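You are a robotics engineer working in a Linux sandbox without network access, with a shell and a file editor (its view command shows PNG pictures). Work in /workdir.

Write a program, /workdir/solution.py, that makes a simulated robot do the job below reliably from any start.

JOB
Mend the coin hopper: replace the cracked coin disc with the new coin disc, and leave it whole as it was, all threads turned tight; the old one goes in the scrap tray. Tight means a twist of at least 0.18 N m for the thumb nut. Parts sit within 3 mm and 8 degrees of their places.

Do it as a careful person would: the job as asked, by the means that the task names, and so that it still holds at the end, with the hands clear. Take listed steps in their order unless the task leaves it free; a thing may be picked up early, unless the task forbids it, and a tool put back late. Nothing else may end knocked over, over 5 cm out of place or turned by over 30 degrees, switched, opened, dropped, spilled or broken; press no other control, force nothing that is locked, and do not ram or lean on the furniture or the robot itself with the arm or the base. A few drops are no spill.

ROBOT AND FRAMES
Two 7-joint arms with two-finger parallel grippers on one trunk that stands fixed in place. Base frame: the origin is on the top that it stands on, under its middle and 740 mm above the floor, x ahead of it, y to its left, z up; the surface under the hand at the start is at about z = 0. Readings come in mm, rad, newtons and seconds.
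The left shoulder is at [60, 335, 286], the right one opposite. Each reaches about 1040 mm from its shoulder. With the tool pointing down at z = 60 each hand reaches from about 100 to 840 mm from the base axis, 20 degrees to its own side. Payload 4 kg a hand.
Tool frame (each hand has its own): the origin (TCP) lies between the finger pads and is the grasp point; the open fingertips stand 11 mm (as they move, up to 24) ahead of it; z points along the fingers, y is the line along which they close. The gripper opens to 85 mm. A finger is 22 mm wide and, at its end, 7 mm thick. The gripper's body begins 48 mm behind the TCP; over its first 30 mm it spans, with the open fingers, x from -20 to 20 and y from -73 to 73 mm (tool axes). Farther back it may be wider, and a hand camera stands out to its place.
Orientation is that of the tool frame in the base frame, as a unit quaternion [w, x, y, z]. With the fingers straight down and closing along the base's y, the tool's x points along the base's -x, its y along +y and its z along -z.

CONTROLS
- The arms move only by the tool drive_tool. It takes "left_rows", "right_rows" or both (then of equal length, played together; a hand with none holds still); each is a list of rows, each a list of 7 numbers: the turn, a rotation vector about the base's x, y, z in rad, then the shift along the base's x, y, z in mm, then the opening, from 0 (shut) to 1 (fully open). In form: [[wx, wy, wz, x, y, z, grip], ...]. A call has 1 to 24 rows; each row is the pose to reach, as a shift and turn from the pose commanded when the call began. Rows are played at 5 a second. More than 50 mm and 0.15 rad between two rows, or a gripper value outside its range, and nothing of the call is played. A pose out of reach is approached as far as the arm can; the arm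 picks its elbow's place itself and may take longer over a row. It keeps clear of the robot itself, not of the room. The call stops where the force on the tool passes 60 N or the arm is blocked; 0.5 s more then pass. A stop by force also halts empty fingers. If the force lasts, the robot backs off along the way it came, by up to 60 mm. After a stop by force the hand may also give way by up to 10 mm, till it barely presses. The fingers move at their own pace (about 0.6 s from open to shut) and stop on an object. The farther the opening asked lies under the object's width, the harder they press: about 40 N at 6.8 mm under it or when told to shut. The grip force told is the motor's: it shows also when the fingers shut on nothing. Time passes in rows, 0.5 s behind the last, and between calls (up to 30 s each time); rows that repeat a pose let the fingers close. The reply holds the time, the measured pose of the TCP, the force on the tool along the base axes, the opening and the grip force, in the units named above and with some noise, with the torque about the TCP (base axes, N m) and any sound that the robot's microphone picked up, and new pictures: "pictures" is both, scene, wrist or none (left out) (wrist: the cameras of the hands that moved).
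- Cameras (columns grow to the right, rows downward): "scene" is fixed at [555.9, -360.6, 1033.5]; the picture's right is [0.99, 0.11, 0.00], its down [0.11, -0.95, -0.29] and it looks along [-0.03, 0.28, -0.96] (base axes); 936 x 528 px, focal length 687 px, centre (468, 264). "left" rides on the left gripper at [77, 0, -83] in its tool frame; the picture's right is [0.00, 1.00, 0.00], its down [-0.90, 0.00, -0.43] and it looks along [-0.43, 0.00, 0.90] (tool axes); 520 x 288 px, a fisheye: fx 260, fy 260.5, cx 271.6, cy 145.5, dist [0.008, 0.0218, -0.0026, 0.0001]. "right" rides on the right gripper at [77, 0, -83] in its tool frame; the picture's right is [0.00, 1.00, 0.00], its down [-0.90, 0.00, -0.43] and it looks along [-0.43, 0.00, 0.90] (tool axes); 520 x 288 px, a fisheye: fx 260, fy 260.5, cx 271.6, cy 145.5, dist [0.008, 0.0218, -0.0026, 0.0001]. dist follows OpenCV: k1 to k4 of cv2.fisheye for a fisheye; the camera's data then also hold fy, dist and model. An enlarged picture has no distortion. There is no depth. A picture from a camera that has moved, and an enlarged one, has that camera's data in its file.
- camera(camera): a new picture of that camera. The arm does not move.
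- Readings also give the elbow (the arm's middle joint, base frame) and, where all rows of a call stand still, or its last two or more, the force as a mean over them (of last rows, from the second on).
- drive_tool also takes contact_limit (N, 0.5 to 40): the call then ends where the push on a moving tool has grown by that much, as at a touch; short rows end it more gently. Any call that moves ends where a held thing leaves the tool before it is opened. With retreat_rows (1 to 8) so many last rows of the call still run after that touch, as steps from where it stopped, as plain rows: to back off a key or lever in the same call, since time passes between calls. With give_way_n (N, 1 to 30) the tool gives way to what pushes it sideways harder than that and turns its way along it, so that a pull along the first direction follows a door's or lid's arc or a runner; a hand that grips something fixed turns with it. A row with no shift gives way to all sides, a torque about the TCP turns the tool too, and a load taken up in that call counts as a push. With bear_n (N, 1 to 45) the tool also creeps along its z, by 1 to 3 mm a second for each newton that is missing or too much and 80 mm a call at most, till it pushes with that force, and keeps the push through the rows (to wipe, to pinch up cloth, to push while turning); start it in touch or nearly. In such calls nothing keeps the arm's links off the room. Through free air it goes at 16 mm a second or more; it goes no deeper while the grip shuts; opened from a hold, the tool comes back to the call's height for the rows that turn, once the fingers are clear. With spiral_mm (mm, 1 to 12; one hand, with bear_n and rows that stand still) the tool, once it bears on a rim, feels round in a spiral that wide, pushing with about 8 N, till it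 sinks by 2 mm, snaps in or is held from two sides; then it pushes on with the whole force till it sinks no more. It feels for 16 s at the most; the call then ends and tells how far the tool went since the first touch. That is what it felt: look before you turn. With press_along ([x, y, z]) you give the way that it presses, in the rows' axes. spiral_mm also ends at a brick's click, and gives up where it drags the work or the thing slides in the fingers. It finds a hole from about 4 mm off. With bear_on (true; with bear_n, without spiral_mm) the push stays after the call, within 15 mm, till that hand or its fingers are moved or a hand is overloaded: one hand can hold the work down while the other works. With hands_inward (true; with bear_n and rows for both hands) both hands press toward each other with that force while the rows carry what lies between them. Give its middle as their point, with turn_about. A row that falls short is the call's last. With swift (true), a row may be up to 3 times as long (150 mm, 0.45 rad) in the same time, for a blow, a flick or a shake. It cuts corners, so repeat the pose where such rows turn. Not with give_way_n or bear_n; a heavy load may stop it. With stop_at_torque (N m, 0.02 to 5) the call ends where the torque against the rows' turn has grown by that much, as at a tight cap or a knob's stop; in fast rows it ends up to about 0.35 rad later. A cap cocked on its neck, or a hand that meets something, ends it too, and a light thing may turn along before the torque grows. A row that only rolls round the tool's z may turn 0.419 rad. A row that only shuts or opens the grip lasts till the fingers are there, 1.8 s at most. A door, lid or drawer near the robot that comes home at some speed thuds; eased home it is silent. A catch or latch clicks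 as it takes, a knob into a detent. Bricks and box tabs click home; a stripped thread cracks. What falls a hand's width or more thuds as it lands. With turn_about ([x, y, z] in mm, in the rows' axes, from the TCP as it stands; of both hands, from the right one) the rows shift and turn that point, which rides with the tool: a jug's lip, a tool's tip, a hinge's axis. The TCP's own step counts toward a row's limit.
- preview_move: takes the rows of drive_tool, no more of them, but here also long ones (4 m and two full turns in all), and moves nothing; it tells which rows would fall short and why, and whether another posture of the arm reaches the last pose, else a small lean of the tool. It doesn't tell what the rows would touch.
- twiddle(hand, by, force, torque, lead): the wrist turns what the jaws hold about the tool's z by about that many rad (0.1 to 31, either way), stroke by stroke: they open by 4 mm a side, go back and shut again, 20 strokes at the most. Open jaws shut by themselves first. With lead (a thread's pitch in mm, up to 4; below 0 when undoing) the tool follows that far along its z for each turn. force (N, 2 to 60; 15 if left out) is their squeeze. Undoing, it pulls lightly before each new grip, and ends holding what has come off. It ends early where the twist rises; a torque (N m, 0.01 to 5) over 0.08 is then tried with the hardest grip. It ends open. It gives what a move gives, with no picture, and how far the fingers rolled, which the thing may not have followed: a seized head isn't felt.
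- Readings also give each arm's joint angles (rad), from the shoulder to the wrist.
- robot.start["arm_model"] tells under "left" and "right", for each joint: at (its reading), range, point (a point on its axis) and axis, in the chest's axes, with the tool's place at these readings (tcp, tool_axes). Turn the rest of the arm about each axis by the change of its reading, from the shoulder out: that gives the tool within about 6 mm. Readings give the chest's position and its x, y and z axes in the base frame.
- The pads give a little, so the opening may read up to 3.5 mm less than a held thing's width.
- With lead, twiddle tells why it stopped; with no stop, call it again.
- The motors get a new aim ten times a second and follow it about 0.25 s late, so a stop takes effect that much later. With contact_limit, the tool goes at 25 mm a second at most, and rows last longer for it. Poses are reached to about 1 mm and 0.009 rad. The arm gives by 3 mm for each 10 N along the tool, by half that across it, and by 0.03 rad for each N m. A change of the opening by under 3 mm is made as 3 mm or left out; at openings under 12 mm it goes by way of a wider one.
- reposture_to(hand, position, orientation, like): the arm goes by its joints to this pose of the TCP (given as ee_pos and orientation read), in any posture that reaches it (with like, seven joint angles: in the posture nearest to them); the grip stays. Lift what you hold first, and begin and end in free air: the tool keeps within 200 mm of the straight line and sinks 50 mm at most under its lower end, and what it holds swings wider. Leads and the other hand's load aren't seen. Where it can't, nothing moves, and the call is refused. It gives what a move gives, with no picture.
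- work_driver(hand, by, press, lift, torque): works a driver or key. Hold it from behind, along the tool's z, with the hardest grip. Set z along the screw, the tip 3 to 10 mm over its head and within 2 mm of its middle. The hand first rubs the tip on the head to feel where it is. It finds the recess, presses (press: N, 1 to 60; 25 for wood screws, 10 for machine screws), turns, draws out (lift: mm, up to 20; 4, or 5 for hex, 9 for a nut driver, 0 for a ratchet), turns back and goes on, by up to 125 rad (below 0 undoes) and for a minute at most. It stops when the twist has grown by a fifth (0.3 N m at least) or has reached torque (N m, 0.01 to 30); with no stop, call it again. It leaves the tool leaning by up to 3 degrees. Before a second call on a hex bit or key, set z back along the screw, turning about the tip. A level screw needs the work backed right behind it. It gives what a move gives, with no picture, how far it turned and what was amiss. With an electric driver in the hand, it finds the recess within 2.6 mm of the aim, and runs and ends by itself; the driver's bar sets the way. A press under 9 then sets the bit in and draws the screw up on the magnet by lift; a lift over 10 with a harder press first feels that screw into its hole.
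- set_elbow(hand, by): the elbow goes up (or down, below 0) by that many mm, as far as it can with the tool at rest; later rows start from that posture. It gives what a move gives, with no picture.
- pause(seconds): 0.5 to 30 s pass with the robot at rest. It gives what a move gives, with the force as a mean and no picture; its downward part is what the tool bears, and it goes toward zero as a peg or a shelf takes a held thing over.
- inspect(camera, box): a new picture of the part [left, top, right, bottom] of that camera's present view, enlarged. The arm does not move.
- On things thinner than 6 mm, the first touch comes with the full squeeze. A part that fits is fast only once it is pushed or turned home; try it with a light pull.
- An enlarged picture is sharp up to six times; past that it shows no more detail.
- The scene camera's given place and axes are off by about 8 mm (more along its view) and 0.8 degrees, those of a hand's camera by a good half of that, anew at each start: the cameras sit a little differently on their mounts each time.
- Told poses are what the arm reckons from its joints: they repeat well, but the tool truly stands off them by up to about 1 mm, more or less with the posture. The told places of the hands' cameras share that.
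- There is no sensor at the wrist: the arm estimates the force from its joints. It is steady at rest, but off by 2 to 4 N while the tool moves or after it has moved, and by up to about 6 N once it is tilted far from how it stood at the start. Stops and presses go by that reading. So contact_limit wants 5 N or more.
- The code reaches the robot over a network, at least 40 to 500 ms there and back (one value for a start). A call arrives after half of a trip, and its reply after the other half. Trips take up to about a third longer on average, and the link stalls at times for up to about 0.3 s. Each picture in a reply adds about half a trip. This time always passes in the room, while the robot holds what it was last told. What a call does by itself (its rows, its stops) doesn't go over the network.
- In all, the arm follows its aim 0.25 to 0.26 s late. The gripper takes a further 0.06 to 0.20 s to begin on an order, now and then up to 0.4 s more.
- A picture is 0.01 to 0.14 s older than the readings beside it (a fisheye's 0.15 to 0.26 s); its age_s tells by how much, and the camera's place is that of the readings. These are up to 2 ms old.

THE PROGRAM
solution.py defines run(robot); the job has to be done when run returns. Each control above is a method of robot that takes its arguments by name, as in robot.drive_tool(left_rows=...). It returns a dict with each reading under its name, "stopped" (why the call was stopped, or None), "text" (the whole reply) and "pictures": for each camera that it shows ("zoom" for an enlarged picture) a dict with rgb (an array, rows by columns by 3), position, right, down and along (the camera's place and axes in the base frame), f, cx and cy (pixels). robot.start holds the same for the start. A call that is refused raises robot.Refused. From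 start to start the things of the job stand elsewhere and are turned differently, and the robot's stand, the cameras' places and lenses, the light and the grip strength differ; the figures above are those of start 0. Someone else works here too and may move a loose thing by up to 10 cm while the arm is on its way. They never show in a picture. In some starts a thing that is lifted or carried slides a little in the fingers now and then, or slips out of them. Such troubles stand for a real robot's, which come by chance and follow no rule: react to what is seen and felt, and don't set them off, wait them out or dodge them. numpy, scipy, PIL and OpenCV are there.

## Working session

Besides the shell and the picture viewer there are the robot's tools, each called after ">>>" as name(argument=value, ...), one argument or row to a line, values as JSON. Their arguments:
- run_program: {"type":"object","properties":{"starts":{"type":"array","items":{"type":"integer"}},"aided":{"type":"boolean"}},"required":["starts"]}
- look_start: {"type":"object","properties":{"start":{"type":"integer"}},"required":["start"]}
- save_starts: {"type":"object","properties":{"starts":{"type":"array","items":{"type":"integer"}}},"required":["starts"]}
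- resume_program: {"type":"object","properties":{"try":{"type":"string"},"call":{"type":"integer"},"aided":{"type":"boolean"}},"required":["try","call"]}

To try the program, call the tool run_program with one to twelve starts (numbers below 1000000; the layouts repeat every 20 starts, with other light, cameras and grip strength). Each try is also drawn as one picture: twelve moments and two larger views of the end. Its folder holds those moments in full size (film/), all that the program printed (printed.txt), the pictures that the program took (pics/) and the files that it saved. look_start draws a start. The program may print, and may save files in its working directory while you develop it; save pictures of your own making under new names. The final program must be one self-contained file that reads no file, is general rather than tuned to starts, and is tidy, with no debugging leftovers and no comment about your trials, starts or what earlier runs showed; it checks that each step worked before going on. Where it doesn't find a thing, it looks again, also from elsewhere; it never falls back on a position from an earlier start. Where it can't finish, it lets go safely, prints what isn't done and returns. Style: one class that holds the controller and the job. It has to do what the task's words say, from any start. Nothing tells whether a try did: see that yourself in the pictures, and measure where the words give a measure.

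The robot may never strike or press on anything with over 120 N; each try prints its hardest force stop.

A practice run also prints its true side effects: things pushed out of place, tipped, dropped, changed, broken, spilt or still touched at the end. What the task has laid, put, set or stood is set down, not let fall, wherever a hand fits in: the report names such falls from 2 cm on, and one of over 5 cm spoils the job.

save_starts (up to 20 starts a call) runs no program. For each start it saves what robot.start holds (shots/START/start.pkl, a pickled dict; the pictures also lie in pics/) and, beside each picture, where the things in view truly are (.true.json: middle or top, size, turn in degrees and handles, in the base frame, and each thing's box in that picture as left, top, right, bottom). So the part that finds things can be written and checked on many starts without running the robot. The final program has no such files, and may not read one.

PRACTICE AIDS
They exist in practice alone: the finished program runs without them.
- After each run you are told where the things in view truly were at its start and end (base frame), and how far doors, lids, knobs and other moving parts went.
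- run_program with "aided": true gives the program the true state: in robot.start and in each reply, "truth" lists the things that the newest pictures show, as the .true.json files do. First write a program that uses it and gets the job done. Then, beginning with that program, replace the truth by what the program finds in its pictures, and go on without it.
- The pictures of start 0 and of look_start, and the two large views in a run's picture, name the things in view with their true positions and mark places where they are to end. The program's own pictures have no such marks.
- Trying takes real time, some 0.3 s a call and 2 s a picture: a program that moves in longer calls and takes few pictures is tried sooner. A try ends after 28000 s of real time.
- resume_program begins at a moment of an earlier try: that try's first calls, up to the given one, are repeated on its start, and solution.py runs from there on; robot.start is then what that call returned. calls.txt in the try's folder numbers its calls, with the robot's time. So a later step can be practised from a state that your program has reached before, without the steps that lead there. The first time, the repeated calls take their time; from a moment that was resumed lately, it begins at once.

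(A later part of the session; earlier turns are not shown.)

View /workdir/runs/035_start115/film.png

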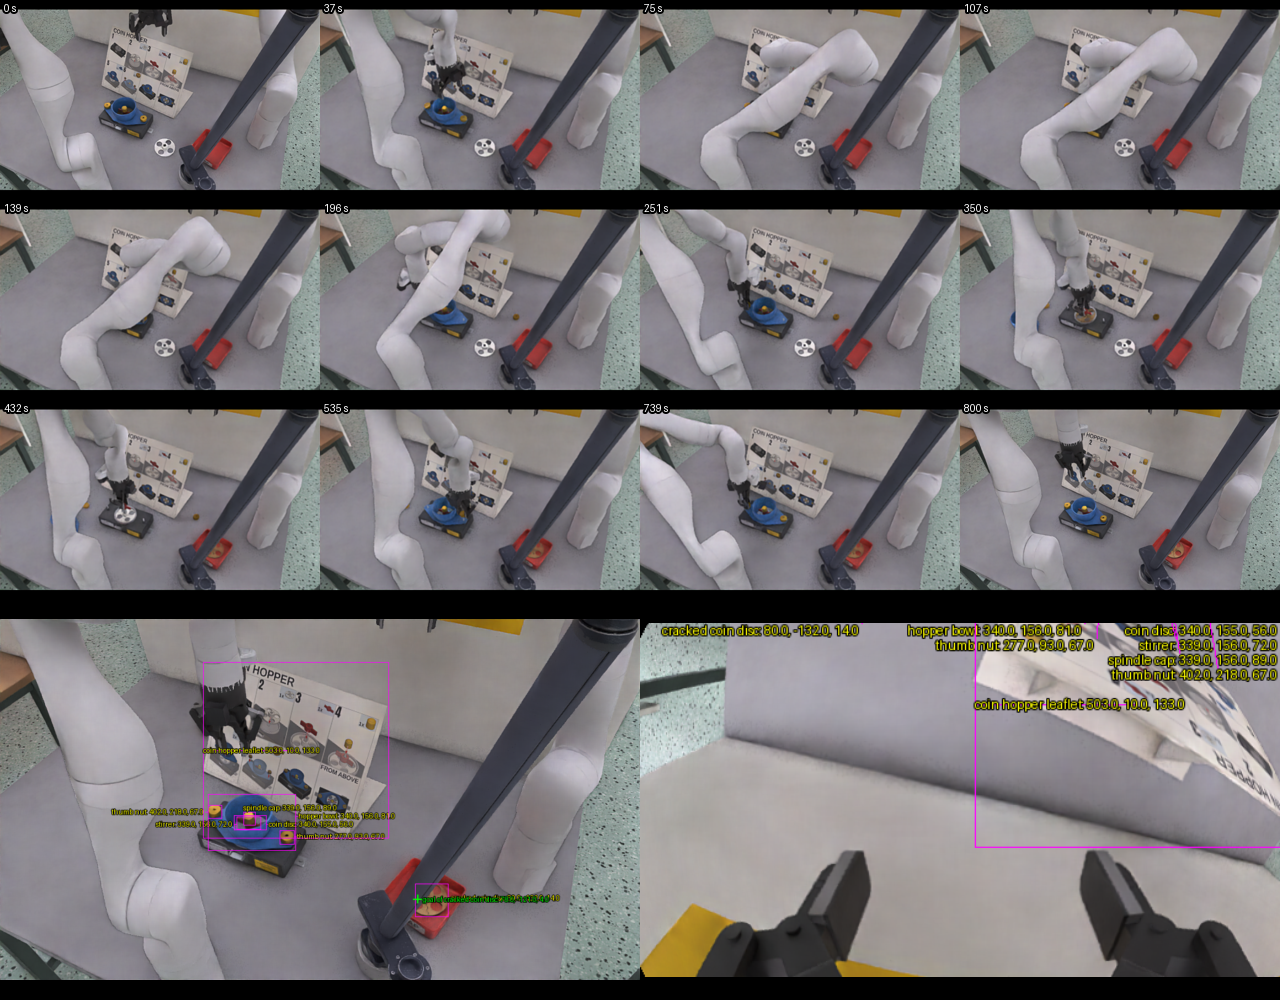

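>>> run_program(
  starts=[200,201,203,204,205,208,210,211,212,214,216,218],
)

```text
start 200: the program ran to its end; ended at 811 s after 407 calls; force stops 0; side effects: none; picture: runs/036_start200/film.png
truly, at the start (base frame, mm): coin disc middle [713.0, -104.0, 10.0], turned 101.0 degrees; stirrer middle [500.0, -20.0, 72.0], turned 0.0 degrees; hopper bowl middle [500.0, -20.0, 81.0], turned 0.0 degrees; spindle cap middle [500.0, -20.0, 89.0], turned 0.0 degrees; thumb nut middle [412.0, -20.0, 67.0], turned 0.0 degrees; thumb nut middle [588.0, -20.0, 67.0], turned 0.0 degrees; cracked coin disc middle [500.0, -20.0, 56.0], turned 0.0 degrees; scrap top [757.0, 100.0, 4.0], turned 23.0 degrees; coin hopper leaflet middle [409.0, 181.0, 133.0], turned -2.0 degrees
truly, at the end (base frame, mm): coin disc middle [500.0, -20.0, 56.0], turned 90.0 degrees; stirrer middle [500.0, -20.0, 72.0], turned 0.0 degrees; hopper bowl middle [501.0, -20.0, 81.0], turned 0.0 degrees; spindle cap middle [500.0, -20.0, 89.0], turned 15.0 degrees; thumb nut middle [412.0, -20.0, 67.0], turned 74.0 degrees; thumb nut middle [588.0, -20.0, 67.0], turned 15.0 degrees; cracked coin disc middle [749.0, 97.0, 14.0], turned 23.0 degrees; scrap top [757.0, 100.0, 4.0], turned 23.0 degrees; coin hopper leaflet middle [409.0, 181.0, 133.0], turned -2.0 degrees; scrap tray middle [757.0, 100.0, 18.0], turned 23.0 degrees
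Trouble: the spindle cap slipped out of the fingers.
Trouble: the bowl slipped out of the fingers.
The hopper is mended.
t 811 calls 407 pics 63 cpu 66 main right

start 201: the program ran to its end; ended at 872 s after 369 calls; force stops 0; side effects: none; picture: runs/036_start201/film.png
truly, at the start (base frame, mm): coin disc middle [567.0, 58.0, 10.0], turned 40.0 degrees; stirrer middle [400.0, -20.0, 72.0], turned 0.0 degrees; hopper bowl middle [400.0, -20.0, 81.0], turned 0.0 degrees; spindle cap middle [400.0, -20.0, 89.0], turned 0.0 degrees; thumb nut middle [312.0, -20.0, 67.0], turned 0.0 degrees; thumb nut middle [488.0, -20.0, 67.0], turned 0.0 degrees; cracked coin disc middle [400.0, -20.0, 56.0], turned 0.0 degrees; scrap top [724.0, -44.0, 4.0], turned -26.0 degrees; coin hopper leaflet middle [455.0, 282.0, 133.0], turned -15.0 degrees; scrap tray middle [724.0, -44.0, 18.0], turned -26.0 degrees
truly, at the end (base frame, mm): coin disc middle [400.0, -20.0, 56.0], turned 90.0 degrees; stirrer middle [400.0, -20.0, 72.0], turned 0.0 degrees; hopper bowl middle [400.0, -20.0, 81.0], turned 0.0 degrees; spindle cap middle [400.0, -20.0, 89.0], turned 1.0 degrees; thumb nut middle [312.0, -20.0, 67.0], turned -148.0 degrees; thumb nut middle [488.0, -20.0, 67.0], turned 72.0 degrees; cracked coin disc middle [728.0, -37.0, 14.0], turned -6.0 degrees; scrap top [724.0, -44.0, 4.0], turned -26.0 degrees; coin hopper leaflet middle [455.0, 282.0, 133.0], turned -15.0 degrees; scrap tray middle [724.0, -44.0, 18.0], turned -26.0 degrees
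The hopper is mended.
t 871 calls 369 pics 52 cpu 50 main right

start 203: the program ran to its end; ended at 876 s after 407 calls; force stops 0; side effects: none; picture: runs/036_start203/film.png
truly, at the start (base frame, mm): coin disc middle [430.0, -99.0, 10.0], turned -29.0 degrees; stirrer middle [600.0, 20.0, 72.0], turned -180.0 degrees; hopper bowl middle [600.0, 20.0, 81.0], turned -180.0 degrees; spindle cap middle [600.0, 20.0, 89.0], turned -180.0 degrees; thumb nut middle [688.0, 20.0, 67.0], turned -180.0 degrees; thumb nut middle [512.0, 20.0, 67.0], turned -180.0 degrees; cracked coin disc middle [600.0, 20.0, 56.0], turned 180.0 degrees; scrap top [255.0, 64.0, 4.0], turned 168.0 degrees; coin hopper leaflet middle [711.0, -293.0, 133.0], turned 175.0 degrees; scrap tray middle [255.0, 64.0, 18.0], turned 168.0 degrees
truly, at the end (base frame, mm): coin disc middle [600.0, 20.0, 56.0], turned 0.0 degrees; stirrer middle [600.0, 20.0, 72.0], turned -180.0 degrees; hopper bowl middle [601.0, 20.0, 81.0], turned 180.0 degrees; spindle cap middle [600.0, 20.0, 89.0], turned -180.0 degrees; thumb nut middle [688.0, 20.0, 67.0], turned 37.0 degrees; thumb nut middle [512.0, 20.0, 67.0], turned -142.0 degrees; cracked coin disc middle [255.0, 63.0, 14.0], turned 148.0 degrees; scrap top [255.0, 64.0, 4.0], turned 168.0 degrees; coin hopper leaflet middle [711.0, -293.0, 133.0], turned 175.0 degrees; scrap tray middle [255.0, 64.0, 18.0], turned 168.0 degrees
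Trouble: the first thumb nut slipped out of the fingers.
Trouble: the bowl slipped out of the fingers.
The hopper is mended.
t 876 calls 407 pics 62 cpu 63 main left

start 204: the program ran to its end; ended at 794 s after 385 calls; force stops 0; side effects: none; picture: runs/036_start204/film.png
truly, at the start (base frame, mm): coin disc middle [492.0, -174.0, 10.0], turned 172.0 degrees; stirrer middle [400.0, -20.0, 72.0], turned 0.0 degrees; hopper bowl middle [400.0, -20.0, 81.0], turned 0.0 degrees; spindle cap middle [400.0, -20.0, 89.0], turned 0.0 degrees; thumb nut middle [312.0, -20.0, 67.0], turned 0.0 degrees; thumb nut middle [488.0, -20.0, 67.0], turned 0.0 degrees; cracked coin disc middle [400.0, -20.0, 56.0], turned 0.0 degrees; scrap top [675.0, 91.0, 4.0], turned 0.0 degrees; coin hopper leaflet middle [289.0, 172.0, 133.0], turned -1.0 degrees; scrap tray middle [675.0, 91.0, 18.0], turned 0.0 degrees
truly, at the end (base frame, mm): coin disc middle [400.0, -20.0, 56.0], turned 180.0 degrees; stirrer middle [400.0, -20.0, 72.0], turned 0.0 degrees; hopper bowl middle [400.0, -21.0, 81.0], turned 0.0 degrees; spindle cap middle [400.0, -20.0, 89.0], turned 1.0 degrees; thumb nut middle [312.0, -20.0, 67.0], turned -142.0 degrees; thumb nut middle [488.0, -20.0, 67.0], turned 33.0 degrees; cracked coin disc middle [675.0, 90.0, 14.0], turned 0.0 degrees; scrap top [675.0, 91.0, 4.0], turned 0.0 degrees; coin hopper leaflet middle [289.0, 172.0, 133.0], turned -1.0 degrees; scrap tray middle [675.0, 91.0, 18.0], turned 0.0 degrees
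The hopper is mended.
t 794 calls 385 pics 52 cpu 50 main left

start 205: the program ran to its end; ended at 817 s after 374 calls; force stops 0; side effects: none; picture: runs/036_start205/film.png
truly, at the start (base frame, mm): coin disc middle [597.0, -184.0, 10.0], turned 43.0 degrees; stirrer middle [500.0, -20.0, 72.0], turned 0.0 degrees; hopper bowl middle [500.0, -20.0, 81.0], turned 0.0 degrees; spindle cap middle [500.0, -20.0, 89.0], turned 0.0 degrees; thumb nut middle [412.0, -20.0, 67.0], turned 0.0 degrees; thumb nut middle [588.0, -20.0, 67.0], turned 0.0 degrees; cracked coin disc middle [500.0, -20.0, 56.0], turned 0.0 degrees; scrap top [823.0, 138.0, 4.0], turned 16.0 degrees; coin hopper leaflet middle [426.0, 203.0, 133.0], turned 14.0 degrees
truly, at the end (base frame, mm): coin disc middle [500.0, -20.0, 56.0], turned 90.0 degrees; stirrer middle [500.0, -20.0, 72.0], turned 0.0 degrees; hopper bowl middle [500.0, -20.0, 81.0], turned 0.0 degrees; spindle cap middle [500.0, -20.0, 89.0], turned 0.0 degrees; thumb nut middle [412.0, -20.0, 67.0], turned -5.0 degrees; thumb nut middle [588.0, -20.0, 67.0], turned 17.0 degrees; cracked coin disc middle [829.0, 147.0, 14.0], turned 76.0 degrees; scrap top [823.0, 138.0, 4.0], turned 16.0 degrees; coin hopper leaflet middle [426.0, 203.0, 133.0], turned 14.0 degrees; scrap tray middle [823.0, 138.0, 18.0], turned 16.0 degrees
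The hopper is mended.
t 817 calls 374 pics 52 cpu 49 main right

start 208: the program ran to its end; ended at 746 s after 390 calls; force stops 0; side effects: none; picture: runs/036_start208/film.png
truly, at the start (base frame, mm): coin disc middle [612.0, 49.0, 10.0], turned 73.0 degrees; stirrer middle [400.0, -20.0, 72.0], turned 0.0 degrees; hopper bowl middle [400.0, -20.0, 81.0], turned 0.0 degrees; spindle cap middle [400.0, -20.0, 89.0], turned 0.0 degrees; thumb nut middle [312.0, -20.0, 67.0], turned 0.0 degrees; thumb nut middle [488.0, -20.0, 67.0], turned 0.0 degrees; cracked coin disc middle [400.0, -20.0, 56.0], turned 0.0 degrees; scrap top [563.0, -200.0, 4.0], turned 74.0 degrees; coin hopper leaflet middle [428.0, 274.0, 133.0], turned 10.0 degrees; scrap tray middle [563.0, -200.0, 18.0], turned 74.0 degrees
truly, at the end (base frame, mm): coin disc middle [400.0, -20.0, 56.0], turned 90.0 degrees; stirrer middle [400.0, -20.0, 72.0], turned 0.0 degrees; hopper bowl middle [400.0, -20.0, 81.0], turned 0.0 degrees; spindle cap middle [400.0, -20.0, 89.0], turned 0.0 degrees; thumb nut middle [312.0, -20.0, 67.0], turned -120.0 degrees; thumb nut middle [488.0, -20.0, 67.0], turned 13.0 degrees; cracked coin disc middle [563.0, -200.0, 14.0], turned -16.0 degrees; scrap top [563.0, -200.0, 4.0], turned 74.0 degrees; coin hopper leaflet middle [428.0, 274.0, 133.0], turned 10.0 degrees; scrap tray middle [563.0, -200.0, 18.0], turned 74.0 degrees
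The hopper is mended.
t 746 calls 390 pics 52 cpu 51 main right

start 210: the program ran to its end; ended at 783 s after 379 calls; force stops 0; side effects: none; picture: runs/036_start210/film.png
truly, at the start (base frame, mm): coin disc middle [697.0, -134.0, 10.0], turned -76.0 degrees; stirrer middle [400.0, -20.0, 72.0], turned 0.0 degrees; hopper bowl middle [400.0, -20.0, 81.0], turned 0.0 degrees; spindle cap middle [400.0, -20.0, 89.0], turned 0.0 degrees; thumb nut middle [312.0, -20.0, 67.0], turned 0.0 degrees; thumb nut middle [488.0, -20.0, 67.0], turned 0.0 degrees; cracked coin disc middle [400.0, -20.0, 56.0], turned 0.0 degrees; scrap top [642.0, 32.0, 4.0], turned 79.0 degrees; coin hopper leaflet middle [464.0, 249.0, 133.0], turned -7.0 degrees; scrap tray middle [642.0, 32.0, 18.0], turned 79.0 degrees
truly, at the end (base frame, mm): coin disc middle [400.0, -20.0, 56.0], turned -90.0 degrees; stirrer middle [400.0, -20.0, 72.0], turned 0.0 degrees; hopper bowl middle [400.0, -20.0, 81.0], turned 0.0 degrees; spindle cap middle [400.0, -20.0, 89.0], turned 0.0 degrees; thumb nut middle [312.0, -20.0, 67.0], turned -137.0 degrees; thumb nut middle [488.0, -20.0, 67.0], turned 63.0 degrees; cracked coin disc middle [643.0, 33.0, 14.0], turned -11.0 degrees; scrap top [642.0, 32.0, 4.0], turned 79.0 degrees; coin hopper leaflet middle [464.0, 249.0, 133.0], turned -7.0 degrees; scrap tray middle [642.0, 32.0, 18.0], turned 79.0 degrees
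The hopper is mended.
t 782 calls 379 pics 52 cpu 51 main right

start 211: the program ran to its end; ended at 825 s after 431 calls; force stops 0; side effects: none; picture: runs/036_start211/film.png
truly, at the start (base frame, mm): coin disc middle [492.0, -179.0, 10.0], turned 102.0 degrees; stirrer middle [400.0, -20.0, 72.0], turned 0.0 degrees; hopper bowl middle [400.0, -20.0, 81.0], turned 0.0 degrees; spindle cap middle [400.0, -20.0, 89.0], turned 0.0 degrees; thumb nut middle [312.0, -20.0, 67.0], turned 0.0 degrees; thumb nut middle [488.0, -20.0, 67.0], turned 0.0 degrees; cracked coin disc middle [400.0, -20.0, 56.0], turned 0.0 degrees; scrap top [772.0, -11.0, 4.0], turned 10.0 degrees; coin hopper leaflet middle [510.0, 263.0, 133.0], turned 13.0 degrees
truly, at the end (base frame, mm): coin disc middle [400.0, -20.0, 56.0], turned 90.0 degrees; stirrer middle [400.0, -20.0, 72.0], turned 0.0 degrees; hopper bowl middle [400.0, -21.0, 81.0], turned 0.0 degrees; spindle cap middle [400.0, -20.0, 89.0], turned 0.0 degrees; thumb nut middle [331.0, -17.0, 71.0], turned -82.0 degrees; thumb nut middle [488.0, -20.0, 67.0], turned -23.0 degrees; cracked coin disc middle [782.0, -19.0, 14.0], turned 50.0 degrees; scrap top [772.0, -11.0, 4.0], turned 10.0 degrees; coin hopper leaflet middle [510.0, 263.0, 133.0], turned 13.0 degrees; scrap tray middle [772.0, -11.0, 18.0], turned 10.0 degrees
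Trouble: the second thumb nut slipped out of the fingers.
Stopped: the second thumb nut can't be found. Not done: fit the second thumb nut; clear the hands
t 824 calls 431 pics 119 cpu 61 main left

start 212: the program ran to its end; ended at 769 s after 384 calls; force stops 0; side effects: none; picture: runs/036_start212/film.png
truly, at the start (base frame, mm): coin disc middle [557.0, 40.0, 10.0], turned 20.0 degrees; stirrer middle [400.0, -20.0, 72.0], turned 0.0 degrees; hopper bowl middle [400.0, -20.0, 81.0], turned 0.0 degrees; spindle cap middle [400.0, -20.0, 89.0], turned 0.0 degrees; thumb nut middle [312.0, -20.0, 67.0], turned 0.0 degrees; thumb nut middle [488.0, -20.0, 67.0], turned 0.0 degrees; cracked coin disc middle [400.0, -20.0, 56.0], turned 0.0 degrees; scrap top [708.0, -85.0, 4.0], turned 17.0 degrees; coin hopper leaflet middle [466.0, 256.0, 133.0], turned 0.0 degrees
truly, at the end (base frame, mm): coin disc middle [400.0, -20.0, 56.0], turned 0.0 degrees; stirrer middle [400.0, -20.0, 72.0], turned 0.0 degrees; hopper bowl middle [401.0, -20.0, 81.0], turned 0.0 degrees; spindle cap middle [400.0, -20.0, 89.0], turned 1.0 degrees; thumb nut middle [312.0, -20.0, 67.0], turned -135.0 degrees; thumb nut middle [488.0, -20.0, 67.0], turned 63.0 degrees; cracked coin disc middle [709.0, -84.0, 14.0], turned 17.0 degrees; scrap top [708.0, -85.0, 4.0], turned 17.0 degrees; coin hopper leaflet middle [466.0, 256.0, 133.0], turned 0.0 degrees; scrap tray middle [708.0, -85.0, 18.0], turned 17.0 degrees
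Trouble: the stirrer slipped out of the fingers.
The hopper is mended.
t 769 calls 384 pics 55 cpu 58 main right

start 214: the program ran to its end; ended at 755 s after 378 calls; force stops 0; side effects: none; picture: runs/036_start214/film.png
truly, at the start (base frame, mm): coin disc middle [550.0, -202.0, 10.0], turned 49.0 degrees; stirrer middle [400.0, -20.0, 72.0], turned 0.0 degrees; hopper bowl middle [400.0, -20.0, 81.0], turned 0.0 degrees; spindle cap middle [400.0, -20.0, 89.0], turned 0.0 degrees; thumb nut middle [312.0, -20.0, 67.0], turned 0.0 degrees; thumb nut middle [488.0, -20.0, 67.0], turned 0.0 degrees; cracked coin disc middle [400.0, -20.0, 56.0], turned 0.0 degrees; scrap top [625.0, 32.0, 4.0], turned 29.0 degrees; coin hopper leaflet middle [481.0, 260.0, 133.0], turned -4.0 degrees; scrap tray middle [625.0, 32.0, 18.0], turned 29.0 degrees
truly, at the end (base frame, mm): coin disc middle [400.0, -20.0, 56.0], turned 90.0 degrees; stirrer middle [400.0, -20.0, 72.0], turned 0.0 degrees; hopper bowl middle [399.0, -21.0, 81.0], turned 0.0 degrees; spindle cap middle [400.0, -20.0, 89.0], turned 0.0 degrees; thumb nut middle [312.0, -20.0, 67.0], turned -138.0 degrees; thumb nut middle [488.0, -20.0, 67.0], turned 39.0 degrees; cracked coin disc middle [624.0, 34.0, 14.0], turned 29.0 degrees; scrap top [625.0, 32.0, 4.0], turned 29.0 degrees; coin hopper leaflet middle [481.0, 260.0, 133.0], turned -4.0 degrees; scrap tray middle [625.0, 32.0, 18.0], turned 29.0 degrees
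The hopper is mended.
t 755 calls 378 pics 52 cpu 50 main right

start 216: the program ran to its end; ended at 805 s after 403 calls; force stops 0; side effects: none; picture: runs/036_start216/film.png
truly, at the start (base frame, mm): coin disc middle [597.0, -34.0, 10.0], turned -163.0 degrees; stirrer middle [400.0, -20.0, 72.0], turned 0.0 degrees; hopper bowl middle [400.0, -20.0, 81.0], turned 0.0 degrees; spindle cap middle [400.0, -20.0, 89.0], turned 0.0 degrees; thumb nut middle [312.0, -20.0, 67.0], turned 0.0 degrees; thumb nut middle [488.0, -20.0, 67.0], turned 0.0 degrees; cracked coin disc middle [400.0, -20.0, 56.0], turned 0.0 degrees; scrap top [754.0, 32.0, 4.0], turned -15.0 degrees; coin hopper leaflet middle [391.0, 205.0, 133.0], turned 5.0 degrees
truly, at the end (base frame, mm): coin disc middle [400.0, -20.0, 56.0], turned -180.0 degrees; stirrer middle [400.0, -20.0, 72.0], turned 0.0 degrees; hopper bowl middle [399.0, -21.0, 81.0], turned 0.0 degrees; spindle cap middle [400.0, -20.0, 89.0], turned 0.0 degrees; thumb nut middle [312.0, -20.0, 67.0], turned -145.0 degrees; thumb nut middle [488.0, -20.0, 67.0], turned 31.0 degrees; cracked coin disc middle [752.0, 24.0, 14.0], turned -15.0 degrees; scrap top [754.0, 32.0, 4.0], turned -15.0 degrees; coin hopper leaflet middle [391.0, 205.0, 133.0], turned 5.0 degrees; scrap tray middle [754.0, 32.0, 18.0], turned -15.0 degrees
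Trouble: the fingers aren't on the stirrer as they should be.
The hopper is mended.
t 805 calls 403 pics 59 cpu 56 main left

start 218: the program ran to its end; ended at 872 s after 401 calls; force stops 0; side effects: none; picture: runs/036_start218/film.png
truly, at the start (base frame, mm): coin disc middle [747.0, -113.0, 10.0], turned 115.0 degrees; stirrer middle [500.0, -20.0, 72.0], turned 0.0 degrees; hopper bowl middle [500.0, -20.0, 81.0], turned 0.0 degrees; spindle cap middle [500.0, -20.0, 89.0], turned 0.0 degrees; thumb nut middle [412.0, -20.0, 67.0], turned 0.0 degrees; thumb nut middle [588.0, -20.0, 67.0], turned 0.0 degrees; cracked coin disc middle [500.0, -20.0, 56.0], turned 0.0 degrees; scrap top [667.0, 102.0, 4.0], turned -137.0 degrees; coin hopper leaflet middle [461.0, 308.0, 133.0], turned -2.0 degrees; scrap tray middle [667.0, 102.0, 18.0], turned -137.0 degrees
truly, at the end (base frame, mm): coin disc middle [500.0, -20.0, 56.0], turned 0.0 degrees; stirrer middle [500.0, -20.0, 72.0], turned 0.0 degrees; hopper bowl middle [500.0, -21.0, 81.0], turned 0.0 degrees; spindle cap middle [500.0, -20.0, 89.0], turned -1.0 degrees; thumb nut middle [412.0, -20.0, 67.0], turned 61.0 degrees; thumb nut middle [588.0, -20.0, 67.0], turned 70.0 degrees; cracked coin disc middle [668.0, 101.0, 14.0], turned 43.0 degrees; scrap top [667.0, 102.0, 4.0], turned -137.0 degrees; scrap tray middle [667.0, 102.0, 18.0], turned -137.0 degrees; coin hopper leaflet middle [461.0, 308.0, 133.0], turned -2.0 degrees
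The hopper is mended.
t 871 calls 401 pics 55 cpu 50 main left
```

```bash
cd /workdir && for n in 200 203 211 212 216; do echo == $n; grep -B3 -A8 ">>> Trouble" runs/036_start$n/log.txt | grep -v "inspect\|HEARD" | sed 's/ sw.* e \[/ e[/; s/F \[.*Tz/Tz/' | cut -c1-150; done; cat dev/tile.py; grep "pic " runs/036_start211/log.txt | sed -n 49,62p | cut -c1-130
```

```text
== 200
   HOLD spindle cap share 0.96/0.88 [-0.3 -0.2 27.7] lean 0.1 
132 319s r travel/take_route/follow 7  [ 645. -236.  133.] r0.00 l0.01 e[ 0.2 -0.3 -0.3] Tz -0.17 w 0.0 g 24.3 STOP stopped in row 7 (right hand): the
>>> Trouble: the spindle cap slipped out of the fingers.
133 320s r _run_code/recover/set_jaws 1  [ 644.9 -235.7  132.9] r0.00 l0.01 e[-0.1  0.3 -0.1] Tz -0.18 w 34.8 g 0.0 
134 321s r _run_code/recover/slide 3  [ 645.  -235.7  165.9] r0.00 l0.01 e[0.1 0.  0.9] Tz -0.18 w 34.8 g 0.1 
135 camera {'camera': 'right'} recover/find/picture pic 24
   SIGHT spindle cap share 0.28/0.90 cpu 0.2 NONE
   SIGHT spindle cap share 0.00/0.00 cpu 0.0 NONE
137 camera {'camera': 'scene'} recover/find/picture pic 26
--
266 491s r descend/settle/slide 2  [ 460.6 -306.5   60.5] r-0.38 l0.00 e[-0.1 -0.3 -0.5] Tz -0.07 w 22.0 g 0.0 
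267 492s r fetch/take/set_jaws 1  [ 460.4 -306.    60.6] r-0.38 l0.00 e[-0.3  0.3 -0.2] Tz -0.12 w 4.8 g 29.0 
268 494s r fetch/take/slide 2  [ 460.4 -305.8   85.7] r-0.38 l0.01 e[-0.3  0.5 -0.1] Tz -0.02 w 0.0 g 25.5 STOP stopped in row 2 (right hand): the hel
>>> Trouble: the bowl slipped out of the fingers.
269 495s r _run_code/recover/set_jaws 1  [ 460.4 -305.8   85.6] r-0.38 l0.00 e[ 0.   0.  -0.1] Tz -0.02 w 34.8 g 0.2 
270 496s r _run_code/recover/slide 4  [ 460.4 -305.5  145.5] r-0.38 l0.01 e[ 0.   0.3 -0.1] Tz -0.22 w 34.8 g 0.2 
271 camera {'camera': 'right'} recover/find/picture pic 53
   SIGHT bowl share 0.85/0.69 cpu 2.0 [ 474.5 -259.7   -0.1] -17.6 lean 0.2 
273 504s r travel/take_route/follow 3  [ 459.9 -306.4  106.1] r-0.38 l0.00 e[-0.1 -0.3  0.1] Tz -0.15 w 22.0 g 0.1 
   SIGHT bowl share 0.83/0.62 cpu 1.0 [ 474.7 -259.9   -0. ] -17.7 lean 0.0 
== 203
49 151s l unscrew/holds_fast/slide 3 {'contact_limit': 9} [511.6  19.5  98.3] r1.60 l0.00 e[-0.4 -0.9 -0.2] Tz -0.2 w 26.4 g 42.2 
50 152s l take_off/unscrew/slide 1  [511.5  20.  112.4] r1.60 l0.00 e[-0.5 -0.4 -0.1] Tz -0.42 w 24.5 g 1.5 
51 153s l travel/take_route/follow 1  [511.4  19.9 119.4] r1.60 l0.00 e[ -0.1  -0.1 -20.6] Tz -0.35 w 0.0 g 33.9 STOP stopped in row 1 (left hand): th
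>>> Trouble: the first thumb nut slipped out of the fingers.
52 154s l _run_code/recover/set_jaws 1  [511.4  20.  119.4] r1.60 l0.00 e[0.  0.1 0. ] Tz -0.35 w 34.7 g 0.1 
53 156s l _run_code/recover/slide 4  [511.5  20.  165.9] r1.60 l0.00 e[0.1 0.  0.9] Tz -0.36 w 34.7 g 0.0 
   SIGHT first thumb nut share 1.00/1.00 cpu 0.2 [512.1  20.1  62.8] 57.0 lean 0.0 
55 159s l travel/take_route/follow 12  [512.   19.7 138.9] r0.12 l0.00 e[-0.  -0.4 -0.1] Tz 0.01 w 34.7 g 0.1 
56 161s l take_route/follow/raise_elbow set_elbow {'by': 300} [512.4  20.3 139.4] r0.13 l0.00 sw0.24 j0.8,0.7,0.4 e  Tz -0.27 w 34.7 g 0.0 
57 162s l travel/take_route/follow 3  [512.1  20.2 136.9] r0.00 l0.00 e[0.  0.1 0.1] Tz -0.25 w 34.7 g 0.0 
--
135 358s l travel/take_route/follow 1  [599.3  69.2 199.2] r0.45 l0.01 e[-0.6  0.4 -0.8] Tz -0.31 w 4.7 g 39.6 
136 360s l travel/take_route/follow 6  [465.7 257.8 199.9] r0.50 l0.01 e[-0.1 -0.  -0.1] Tz -0.18 w 0.0 g 33.3 STOP stopped in row 6 (left hand): the 
>>> Trouble: the bowl slipped out of the fingers.
137 361s l _run_code/recover/set_jaws 1  [465.6 257.9 199.9] r0.50 l0.00 e[-0.1  0.1  0. ] Tz -0.18 w 34.7 g 0.1 
138 camera {'camera': 'left'} recover/find/picture pic 23
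   SIGHT bowl share 0.83/0.87 cpu 2.1 [454.2 249.5  -0.1] -152.6 lean 0.1 
>>> Done: take off the bowl.
140 370s l travel/take_route/follow 10  [599.8  19.7 152.1] r0.00 l0.00 e[-0.3 -0.5  0.1] Tz -0.1 w 34.7 g 0.0 
   SIGHT spindle cap share 0.97/0.98 cpu 0.2 [600.   20.4  80. ] 179.9 lean 0.0 
== 211
95 289s l unscrew/holds_fast/slide 3 {'contact_limit': 9} [311.3 -19.2  98.2] r1.60 l0.00 e[-0.6  0.6 -0.2] Tz -0.02 w 26.9 g 35.6 
96 290s l take_off/unscrew/slide 1  [311.3 -19.5 112.5] r1.60 l0.00 e[-0.6  0.3  0.1] Tz -0.01 w 26.9 g 34.6 
97 292s l travel/take_route/follow 1  [311.7 -19.3 140.8] r1.60 l0.00 e[0.4 0.2 0.8] Tz -0.08 w 17.2 g 2.4 
>>> Trouble: the second thumb nut slipped out of the fingers.
98 293s l _run_code/recover/set_jaws 1  [311.3 -18.9 139.9] r1.60 l0.00 e[ 0.   0.6 -0.1] Tz -0.04 w 34.7 g 0.1 
99 294s l _run_code/recover/slide 2  [311.2 -18.7 165.3] r1.60 l0.00 e[-0.1  0.2  0.3] Tz -0.09 w 34.7 g 0.0 
   SIGHT second thumb nut share 0.34/1.00 cpu 0.1 NONE
   SIGHT second thumb nut share 0.32/1.00 cpu 0.1 NONE
102 camera {'camera': 'left'} recover/find/picture pic 18
103 camera {'camera': 'scene'} recover/find/picture pic 19
== 212
206 414s r descend/lower/slide 7 {'contact_limit': 8} [ 571.  -260.4   26.9] r-0.59 l0.00 e[ 0.5  0.6 -0.1] Tz 0.34 w 36.1 g 0.1 
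207 415s r fetch/take/set_jaws 1  [ 571.1 -260.3   27. ] r-0.59 l0.00 e[0.6 0.7 0. ] Tz 0.34 w 23.9 g 41.8 
208 416s r fetch/take/slide 2  [ 570.3 -260.7   52.1] r-0.59 l0.00 e[-0.2  0.3  0.1] Tz 0.25 w 0.0 g 33.6 STOP stopped in row 2 (right hand): the held
>>> Trouble: the stirrer slipped out of the fingers.
209 417s r _run_code/recover/set_jaws 1  [ 570.3 -260.7   51.9] r-0.59 l0.00 e[ 0.   0.  -0.2] Tz 0.26 w 35.0 g 0.0 
210 418s r _run_code/recover/slide 4  [ 570.5 -260.3  112.1] r-0.59 l0.00 e[0.2 0.4 0.2] Tz 0.12 w 35.0 g 0.1 
211 camera {'camera': 'right'} recover/find/picture pic 39
   SIGHT stirrer share 0.91/0.97 cpu 1.0 [ 571.4 -257.3   -1.5] -25.8 lean 0.3 
213 422s r travel/take_route/follow 3  [ 571.8 -257.7   71.8] r-0.60 l0.00 e[-0.1 -0.1 -0.2] Tz 0.14 w 35.0 g 0.0 
   SIGHT stirrer share 0.80/0.97 cpu 0.4 [ 571.9 -257.5   -0. ] -25.9 lean 0.0 
== 216
204 420s l take/descend/slide 2  [713.  198.   54.8] r0.60 l0.00 e[ 0.  -0.4 -0.2] Tz -0.12 w 35.6 g 0.0 
205 422s l descend/lower/slide 7 {'contact_limit': 8} [713.2 198.3  26.3] r0.59 l0.00 e[ 0.2 -0.1 -0.7] Tz -0.14 w 35.6 g 0.0 
206 423s l fetch/take/set_jaws 1  [713.6 198.3  27.2] r0.59 l0.00 e[ 0.6 -0.1  0.2] Tz -0.15 w 0.0 g 34.6 
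>>> Trouble: the fingers aren't on the stirrer as they should be.
207 425s l _run_code/recover/set_jaws 1  [713.5 198.3  27.1] r0.59 l0.00 e[ 0.5 -0.1  0.1] Tz -0.15 w 34.8 g 0.1 
208 426s l _run_code/recover/slide 5  [713.9 198.7  86.2] r0.59 l0.00 e[ 0.4  0.4 -0.9] Tz -0.02 w 34.8 g 0.1 
209 427s l travel/take_route/follow 3  [713.3 198.7  71.3] r0.59 l0.00 e[ 0.3  0.3 -0.7] Tz -0.24 w 34.8 g 0.0 
   SIGHT stirrer share 0.03/0.81 cpu 0.5 NONE
211 camera {'camera': 'left'} take/find/picture pic 40
   SIGHT stirrer share 0.82/0.96 cpu 0.9 [770.8 133.4  -1. ] 23.7 lean 0.4 
import sys,glob
from PIL import Image
# tile.py run:num ...
L=[a.split(':') for a in sys.argv[1:]]
L=[(r,int(n)) for r,ns in L for n in ns.split(',')]
W=Image.new('RGB',(1260,(len(L)+2)//3*280))
for i,(r,n) in enumerate(L):
    f=[g for g in sorted(glob.glob(f'/workdir/runs/{r}/pics/*.png'),key=lambda g:int(g.split('/')[-1].split('_')[0])) if '/000_' not in g][n-1:n]
    if not f: print('none',r,n); continue
    im=Image.open(f[0]); s=min(420/im.size[0],280/im.size[1]); W.paste(im.resize((int(im.size[0]*s),int(im.size[1]*s))),(i%3*420,i//3*280))
W.save('/workdir/v.png')
147 inspect {'camera': 'left', 'box': [250, 0, 420, 230]} measure/sight/zoom pic 49
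153 inspect {'camera': 'left', 'box': [243, 0, 456, 275]} lift_off/check_hold/zoom pic 50
157 inspect {'camera': 'left', 'box': [246, 0, 454, 274]} set_down/check_hold/zoom pic 51
162 inspect {'camera': 'left', 'box': [244, 0, 423, 233]} measure/sight/zoom pic 52
164 inspect {'camera': 'left', 'box': [239, 121, 293, 179]} measure/sight/zoom pic 53
170 inspect {'camera': 'left', 'box': [230, 152, 298, 225]} lift_off/check_hold/zoom pic 54
173 inspect {'camera': 'left', 'box': [227, 151, 300, 226]} set_down/check_hold/zoom pic 55
178 inspect {'camera': 'left', 'box': [229, 115, 301, 188]} measure/sight/zoom pic 56
182 inspect {'camera': 'left', 'box': [235, 95, 296, 201]} measure/sight/zoom pic 57
188 inspect {'camera': 'left', 'box': [225, 122, 303, 245]} lift_off/check_hold/zoom pic 58
191 inspect {'camera': 'left', 'box': [229, 126, 300, 246]} set_down/check_hold/zoom pic 59
196 inspect {'camera': 'left', 'box': [232, 94, 300, 205]} measure/sight/zoom pic 60
202 inspect {'camera': 'left', 'box': [201, 107, 334, 238]} measure/sight/zoom pic 61
208 inspect {'camera': 'left', 'box': [182, 101, 350, 265]} lift_off/check_hold/zoom pic 62
```

```bash
cd /workdir && sed -n '/^99 /,/^150 /p' runs/036_start211/log.txt | grep "SIGHT\|>>>\|pic" | sed "s/{.*}//" | cut -c1-110 | tail -22; python3 dev/tile.py 036_start211:16,17,18,49,50,52
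```

```text
130 inspect  spot/sight/zoom pic 38
   SIGHT second thumb nut share 0.08/1.00 cpu 0.2 NONE
133 camera  recover/find/picture pic 39
134 inspect  spot/sight/zoom pic 40
   SIGHT second thumb nut share 0.30/1.00 cpu 0.2 NONE
135 inspect  spot/sight/zoom pic 41
   SIGHT second thumb nut share 0.32/1.00 cpu 0.2 NONE
136 inspect  spot/sight/zoom pic 42
   SIGHT second thumb nut share 0.06/1.00 cpu 0.2 NONE
138 camera  recover/find/picture pic 43
139 inspect  spot/sight/zoom pic 44
   SIGHT second thumb nut share 0.26/1.00 cpu 0.2 NONE
140 inspect  spot/sight/zoom pic 45
   SIGHT second thumb nut share 0.07/1.00 cpu 0.2 NONE
143 camera  recover/find/picture pic 46
144 inspect  spot/sight/zoom pic 47
   SIGHT second thumb nut share 0.35/1.00 cpu 0.2 NONE
145 inspect  spot/sight/zoom pic 48
   SIGHT second thumb nut share 0.47/1.00 cpu 0.2 [569.7  47.5  14.3] 37.2 lean 0.1 
>>> Done: take off the second thumb nut.
147 inspect  measure/sight/zoom pic 49
   SIGHT bowl share 0.88/0.62 cpu 0.9 [401.1 -19.8  54. ] -0.1 lean 0.0 
```

View /workdir/v.png

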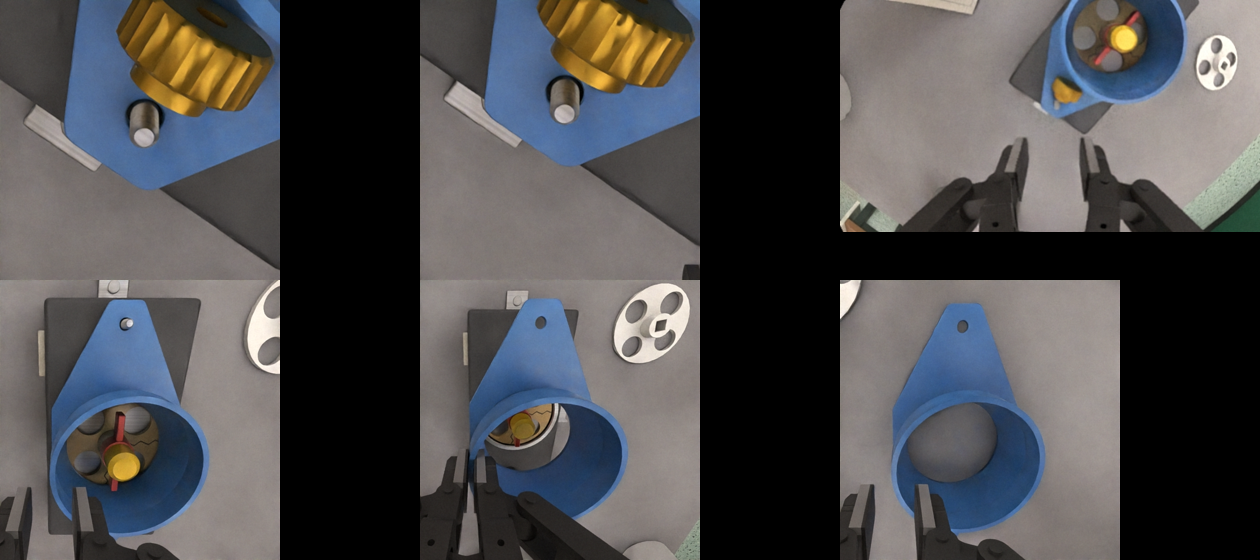

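```bash
cd /workdir && cat dev/dl.py; cat dev/drops.py; grep "CAL" runs/036_start211/log.txt; python3 dev/tile.py 036_start211:21,22,23,25,26,27,40,41,44,47,48,29 
```

```text
import glob,json,pickle,sys,time,os
for f in sorted(glob.glob('/workdir/src/[0-8]*.py')): exec(compile(open(f).read(),f,'exec'))
np.set_printoptions(precision=2,suppress=True,linewidth=200)
def loadpic(f):
    d=json.load(open(f[:-4]+'.json')); d['rgb']=cv2.imread(f)[...,::-1].copy(); return d
def draw(view,shape,pose,res=None,img=None,k=2):
    if img is None: img=cv2.resize(np.uint8(np.clip(view.rgb[...,::-1],0,255)),None,fx=k,fy=k,interpolation=cv2.INTER_CUBIC)
    e=visible_edges(view,shape,pose)
    for u in project(view,carry(pose,e[:,:3])):
        if abs(u).max()<5000: cv2.circle(img,tuple(np.round(((u+.5)*k-.5)*16).astype(int)),20,(255,0,255),-1,cv2.LINE_AA,4)
    if res is not None and res.share>0:
        for u in project(view,carry(pose,res.points)): cv2.circle(img,tuple(np.round(((u+.5)*k-.5)*16).astype(int)),20,(0,200,0),-1,cv2.LINE_AA,4)
    return img
def mont(ims,cols,H=None,out='/workdir/v.png'):
    if H: ims=[cv2.resize(i,None,fx=H/i.shape[0],fy=H/i.shape[0],interpolation=cv2.INTER_AREA) for i in ims]
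    H=max(i.shape[0] for i in ims); W=max(i.shape[1] for i in ims)
    o=np.zeros(((len(ims)+cols-1)//cols*H,cols*W,3),np.uint8)
    for k,i in enumerate(ims): o[k//cols*H:k//cols*H+i.shape[0],k%cols*W:k%cols*W+i.shape[1]]=i
    cv2.imwrite(out,o)
def truth0(s): return json.load(open(f'/workdir/shots/{s%20}/pics/000_scene.true.json'))['things']
def tget(s,n): return [t for t in truth0(s) if t['name']==n]
def zooms(run): return sorted(glob.glob(f'/workdir/runs/{run}/pics/*zoom.png'))
def rect(view,pose,z,half,res,tick=10):
    xs=np.arange(-half[0],half[0],res); ys=np.arange(half[1],-half[1],-res)
    P=np.stack(np.meshgrid(xs,ys,[z]),-1)[:,:,0]
    img=np.uint8(np.clip(sample(view.rgb,project(view,carry(pose,P)))[...,::-1],0,255)).copy()
    for x in np.arange(-(half[0]//tick)*tick,half[0],tick):
        for y in np.arange(-(half[1]//tick)*tick,half[1],tick):
            cv2.circle(img,(int(round((x+half[0])/res)),int(round((half[1]-y)/res))),2 if x==0 or y==0 else 1,(0,255,0) if x%(5*tick) or y%(5*tick) else (0,0,255),-1)
    return img

# ======================= DROP INJECTION (experiments only) =======================
_play = HopperRepair.play
_D = Record(rng=None, part=None, left=None, count={})
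DROP_P = 0.6
def play(self, arm, poses, **options):
    D = _D
    if D.rng is None: D.rng = np.random.default_rng(int(abs(self.robot.start['left_ee_pos'][0] * 10)))
    part = arm.held
    if part is not D.part:
        D.part, D.left = part, None
        if part is not None and D.count.get((part.name, part.seated), 0) < 1 and D.rng.random() < DROP_P:
            D.left = int(D.rng.integers(2, 13))
    free = part is not None and not part.seated and not options and gap(poses[-1], arm.aim) > 8
    if free and D.left is not None:
        if D.left >= len(poses): D.left -= len(poses)
        else:
            k = D.left; D.left = None; key = (part.name, False); D.count[key] = D.count.get(key, 0) + 0.5
            rows = [[*turn_between(arm.aim, p), *(p - arm.aim)[:3, 3], (0 if i < k - 1 else part.width + 8) / 85] for i, p in enumerate(poses[:k + 2])]
            self.read(self.robot.drive_tool(**{f"{arm.name}_rows": np.array(rows).tolist()})); arm.aim = poses[:k + 2][-1]
            self.robot.pause(seconds=2)
            for cam in ('scene', arm.name):
                self.robot.camera(camera=cam)
                L('   DROP', part.name, cam, 'from', carry(inv(self.things.hopper.pose), (arm.pose @ arm.hold)[:3, 3]).round(), 'to',
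                  [(carry(inv(self.things.hopper.pose), t['centre']).round(), t['tilt']) for t in self.robot.truth if t['name'] == NAMES.get(part.name, part.name) and 'centre' in t])
            return _play(self, arm, [arm.aim])
    return _play(self, arm, poses, **options)
HopperRepair.play = play
   CAL [  3.4   2.  -13.3] [ 0.2 -0.  -0. ] [400.1 -20.1   0. ] 
```

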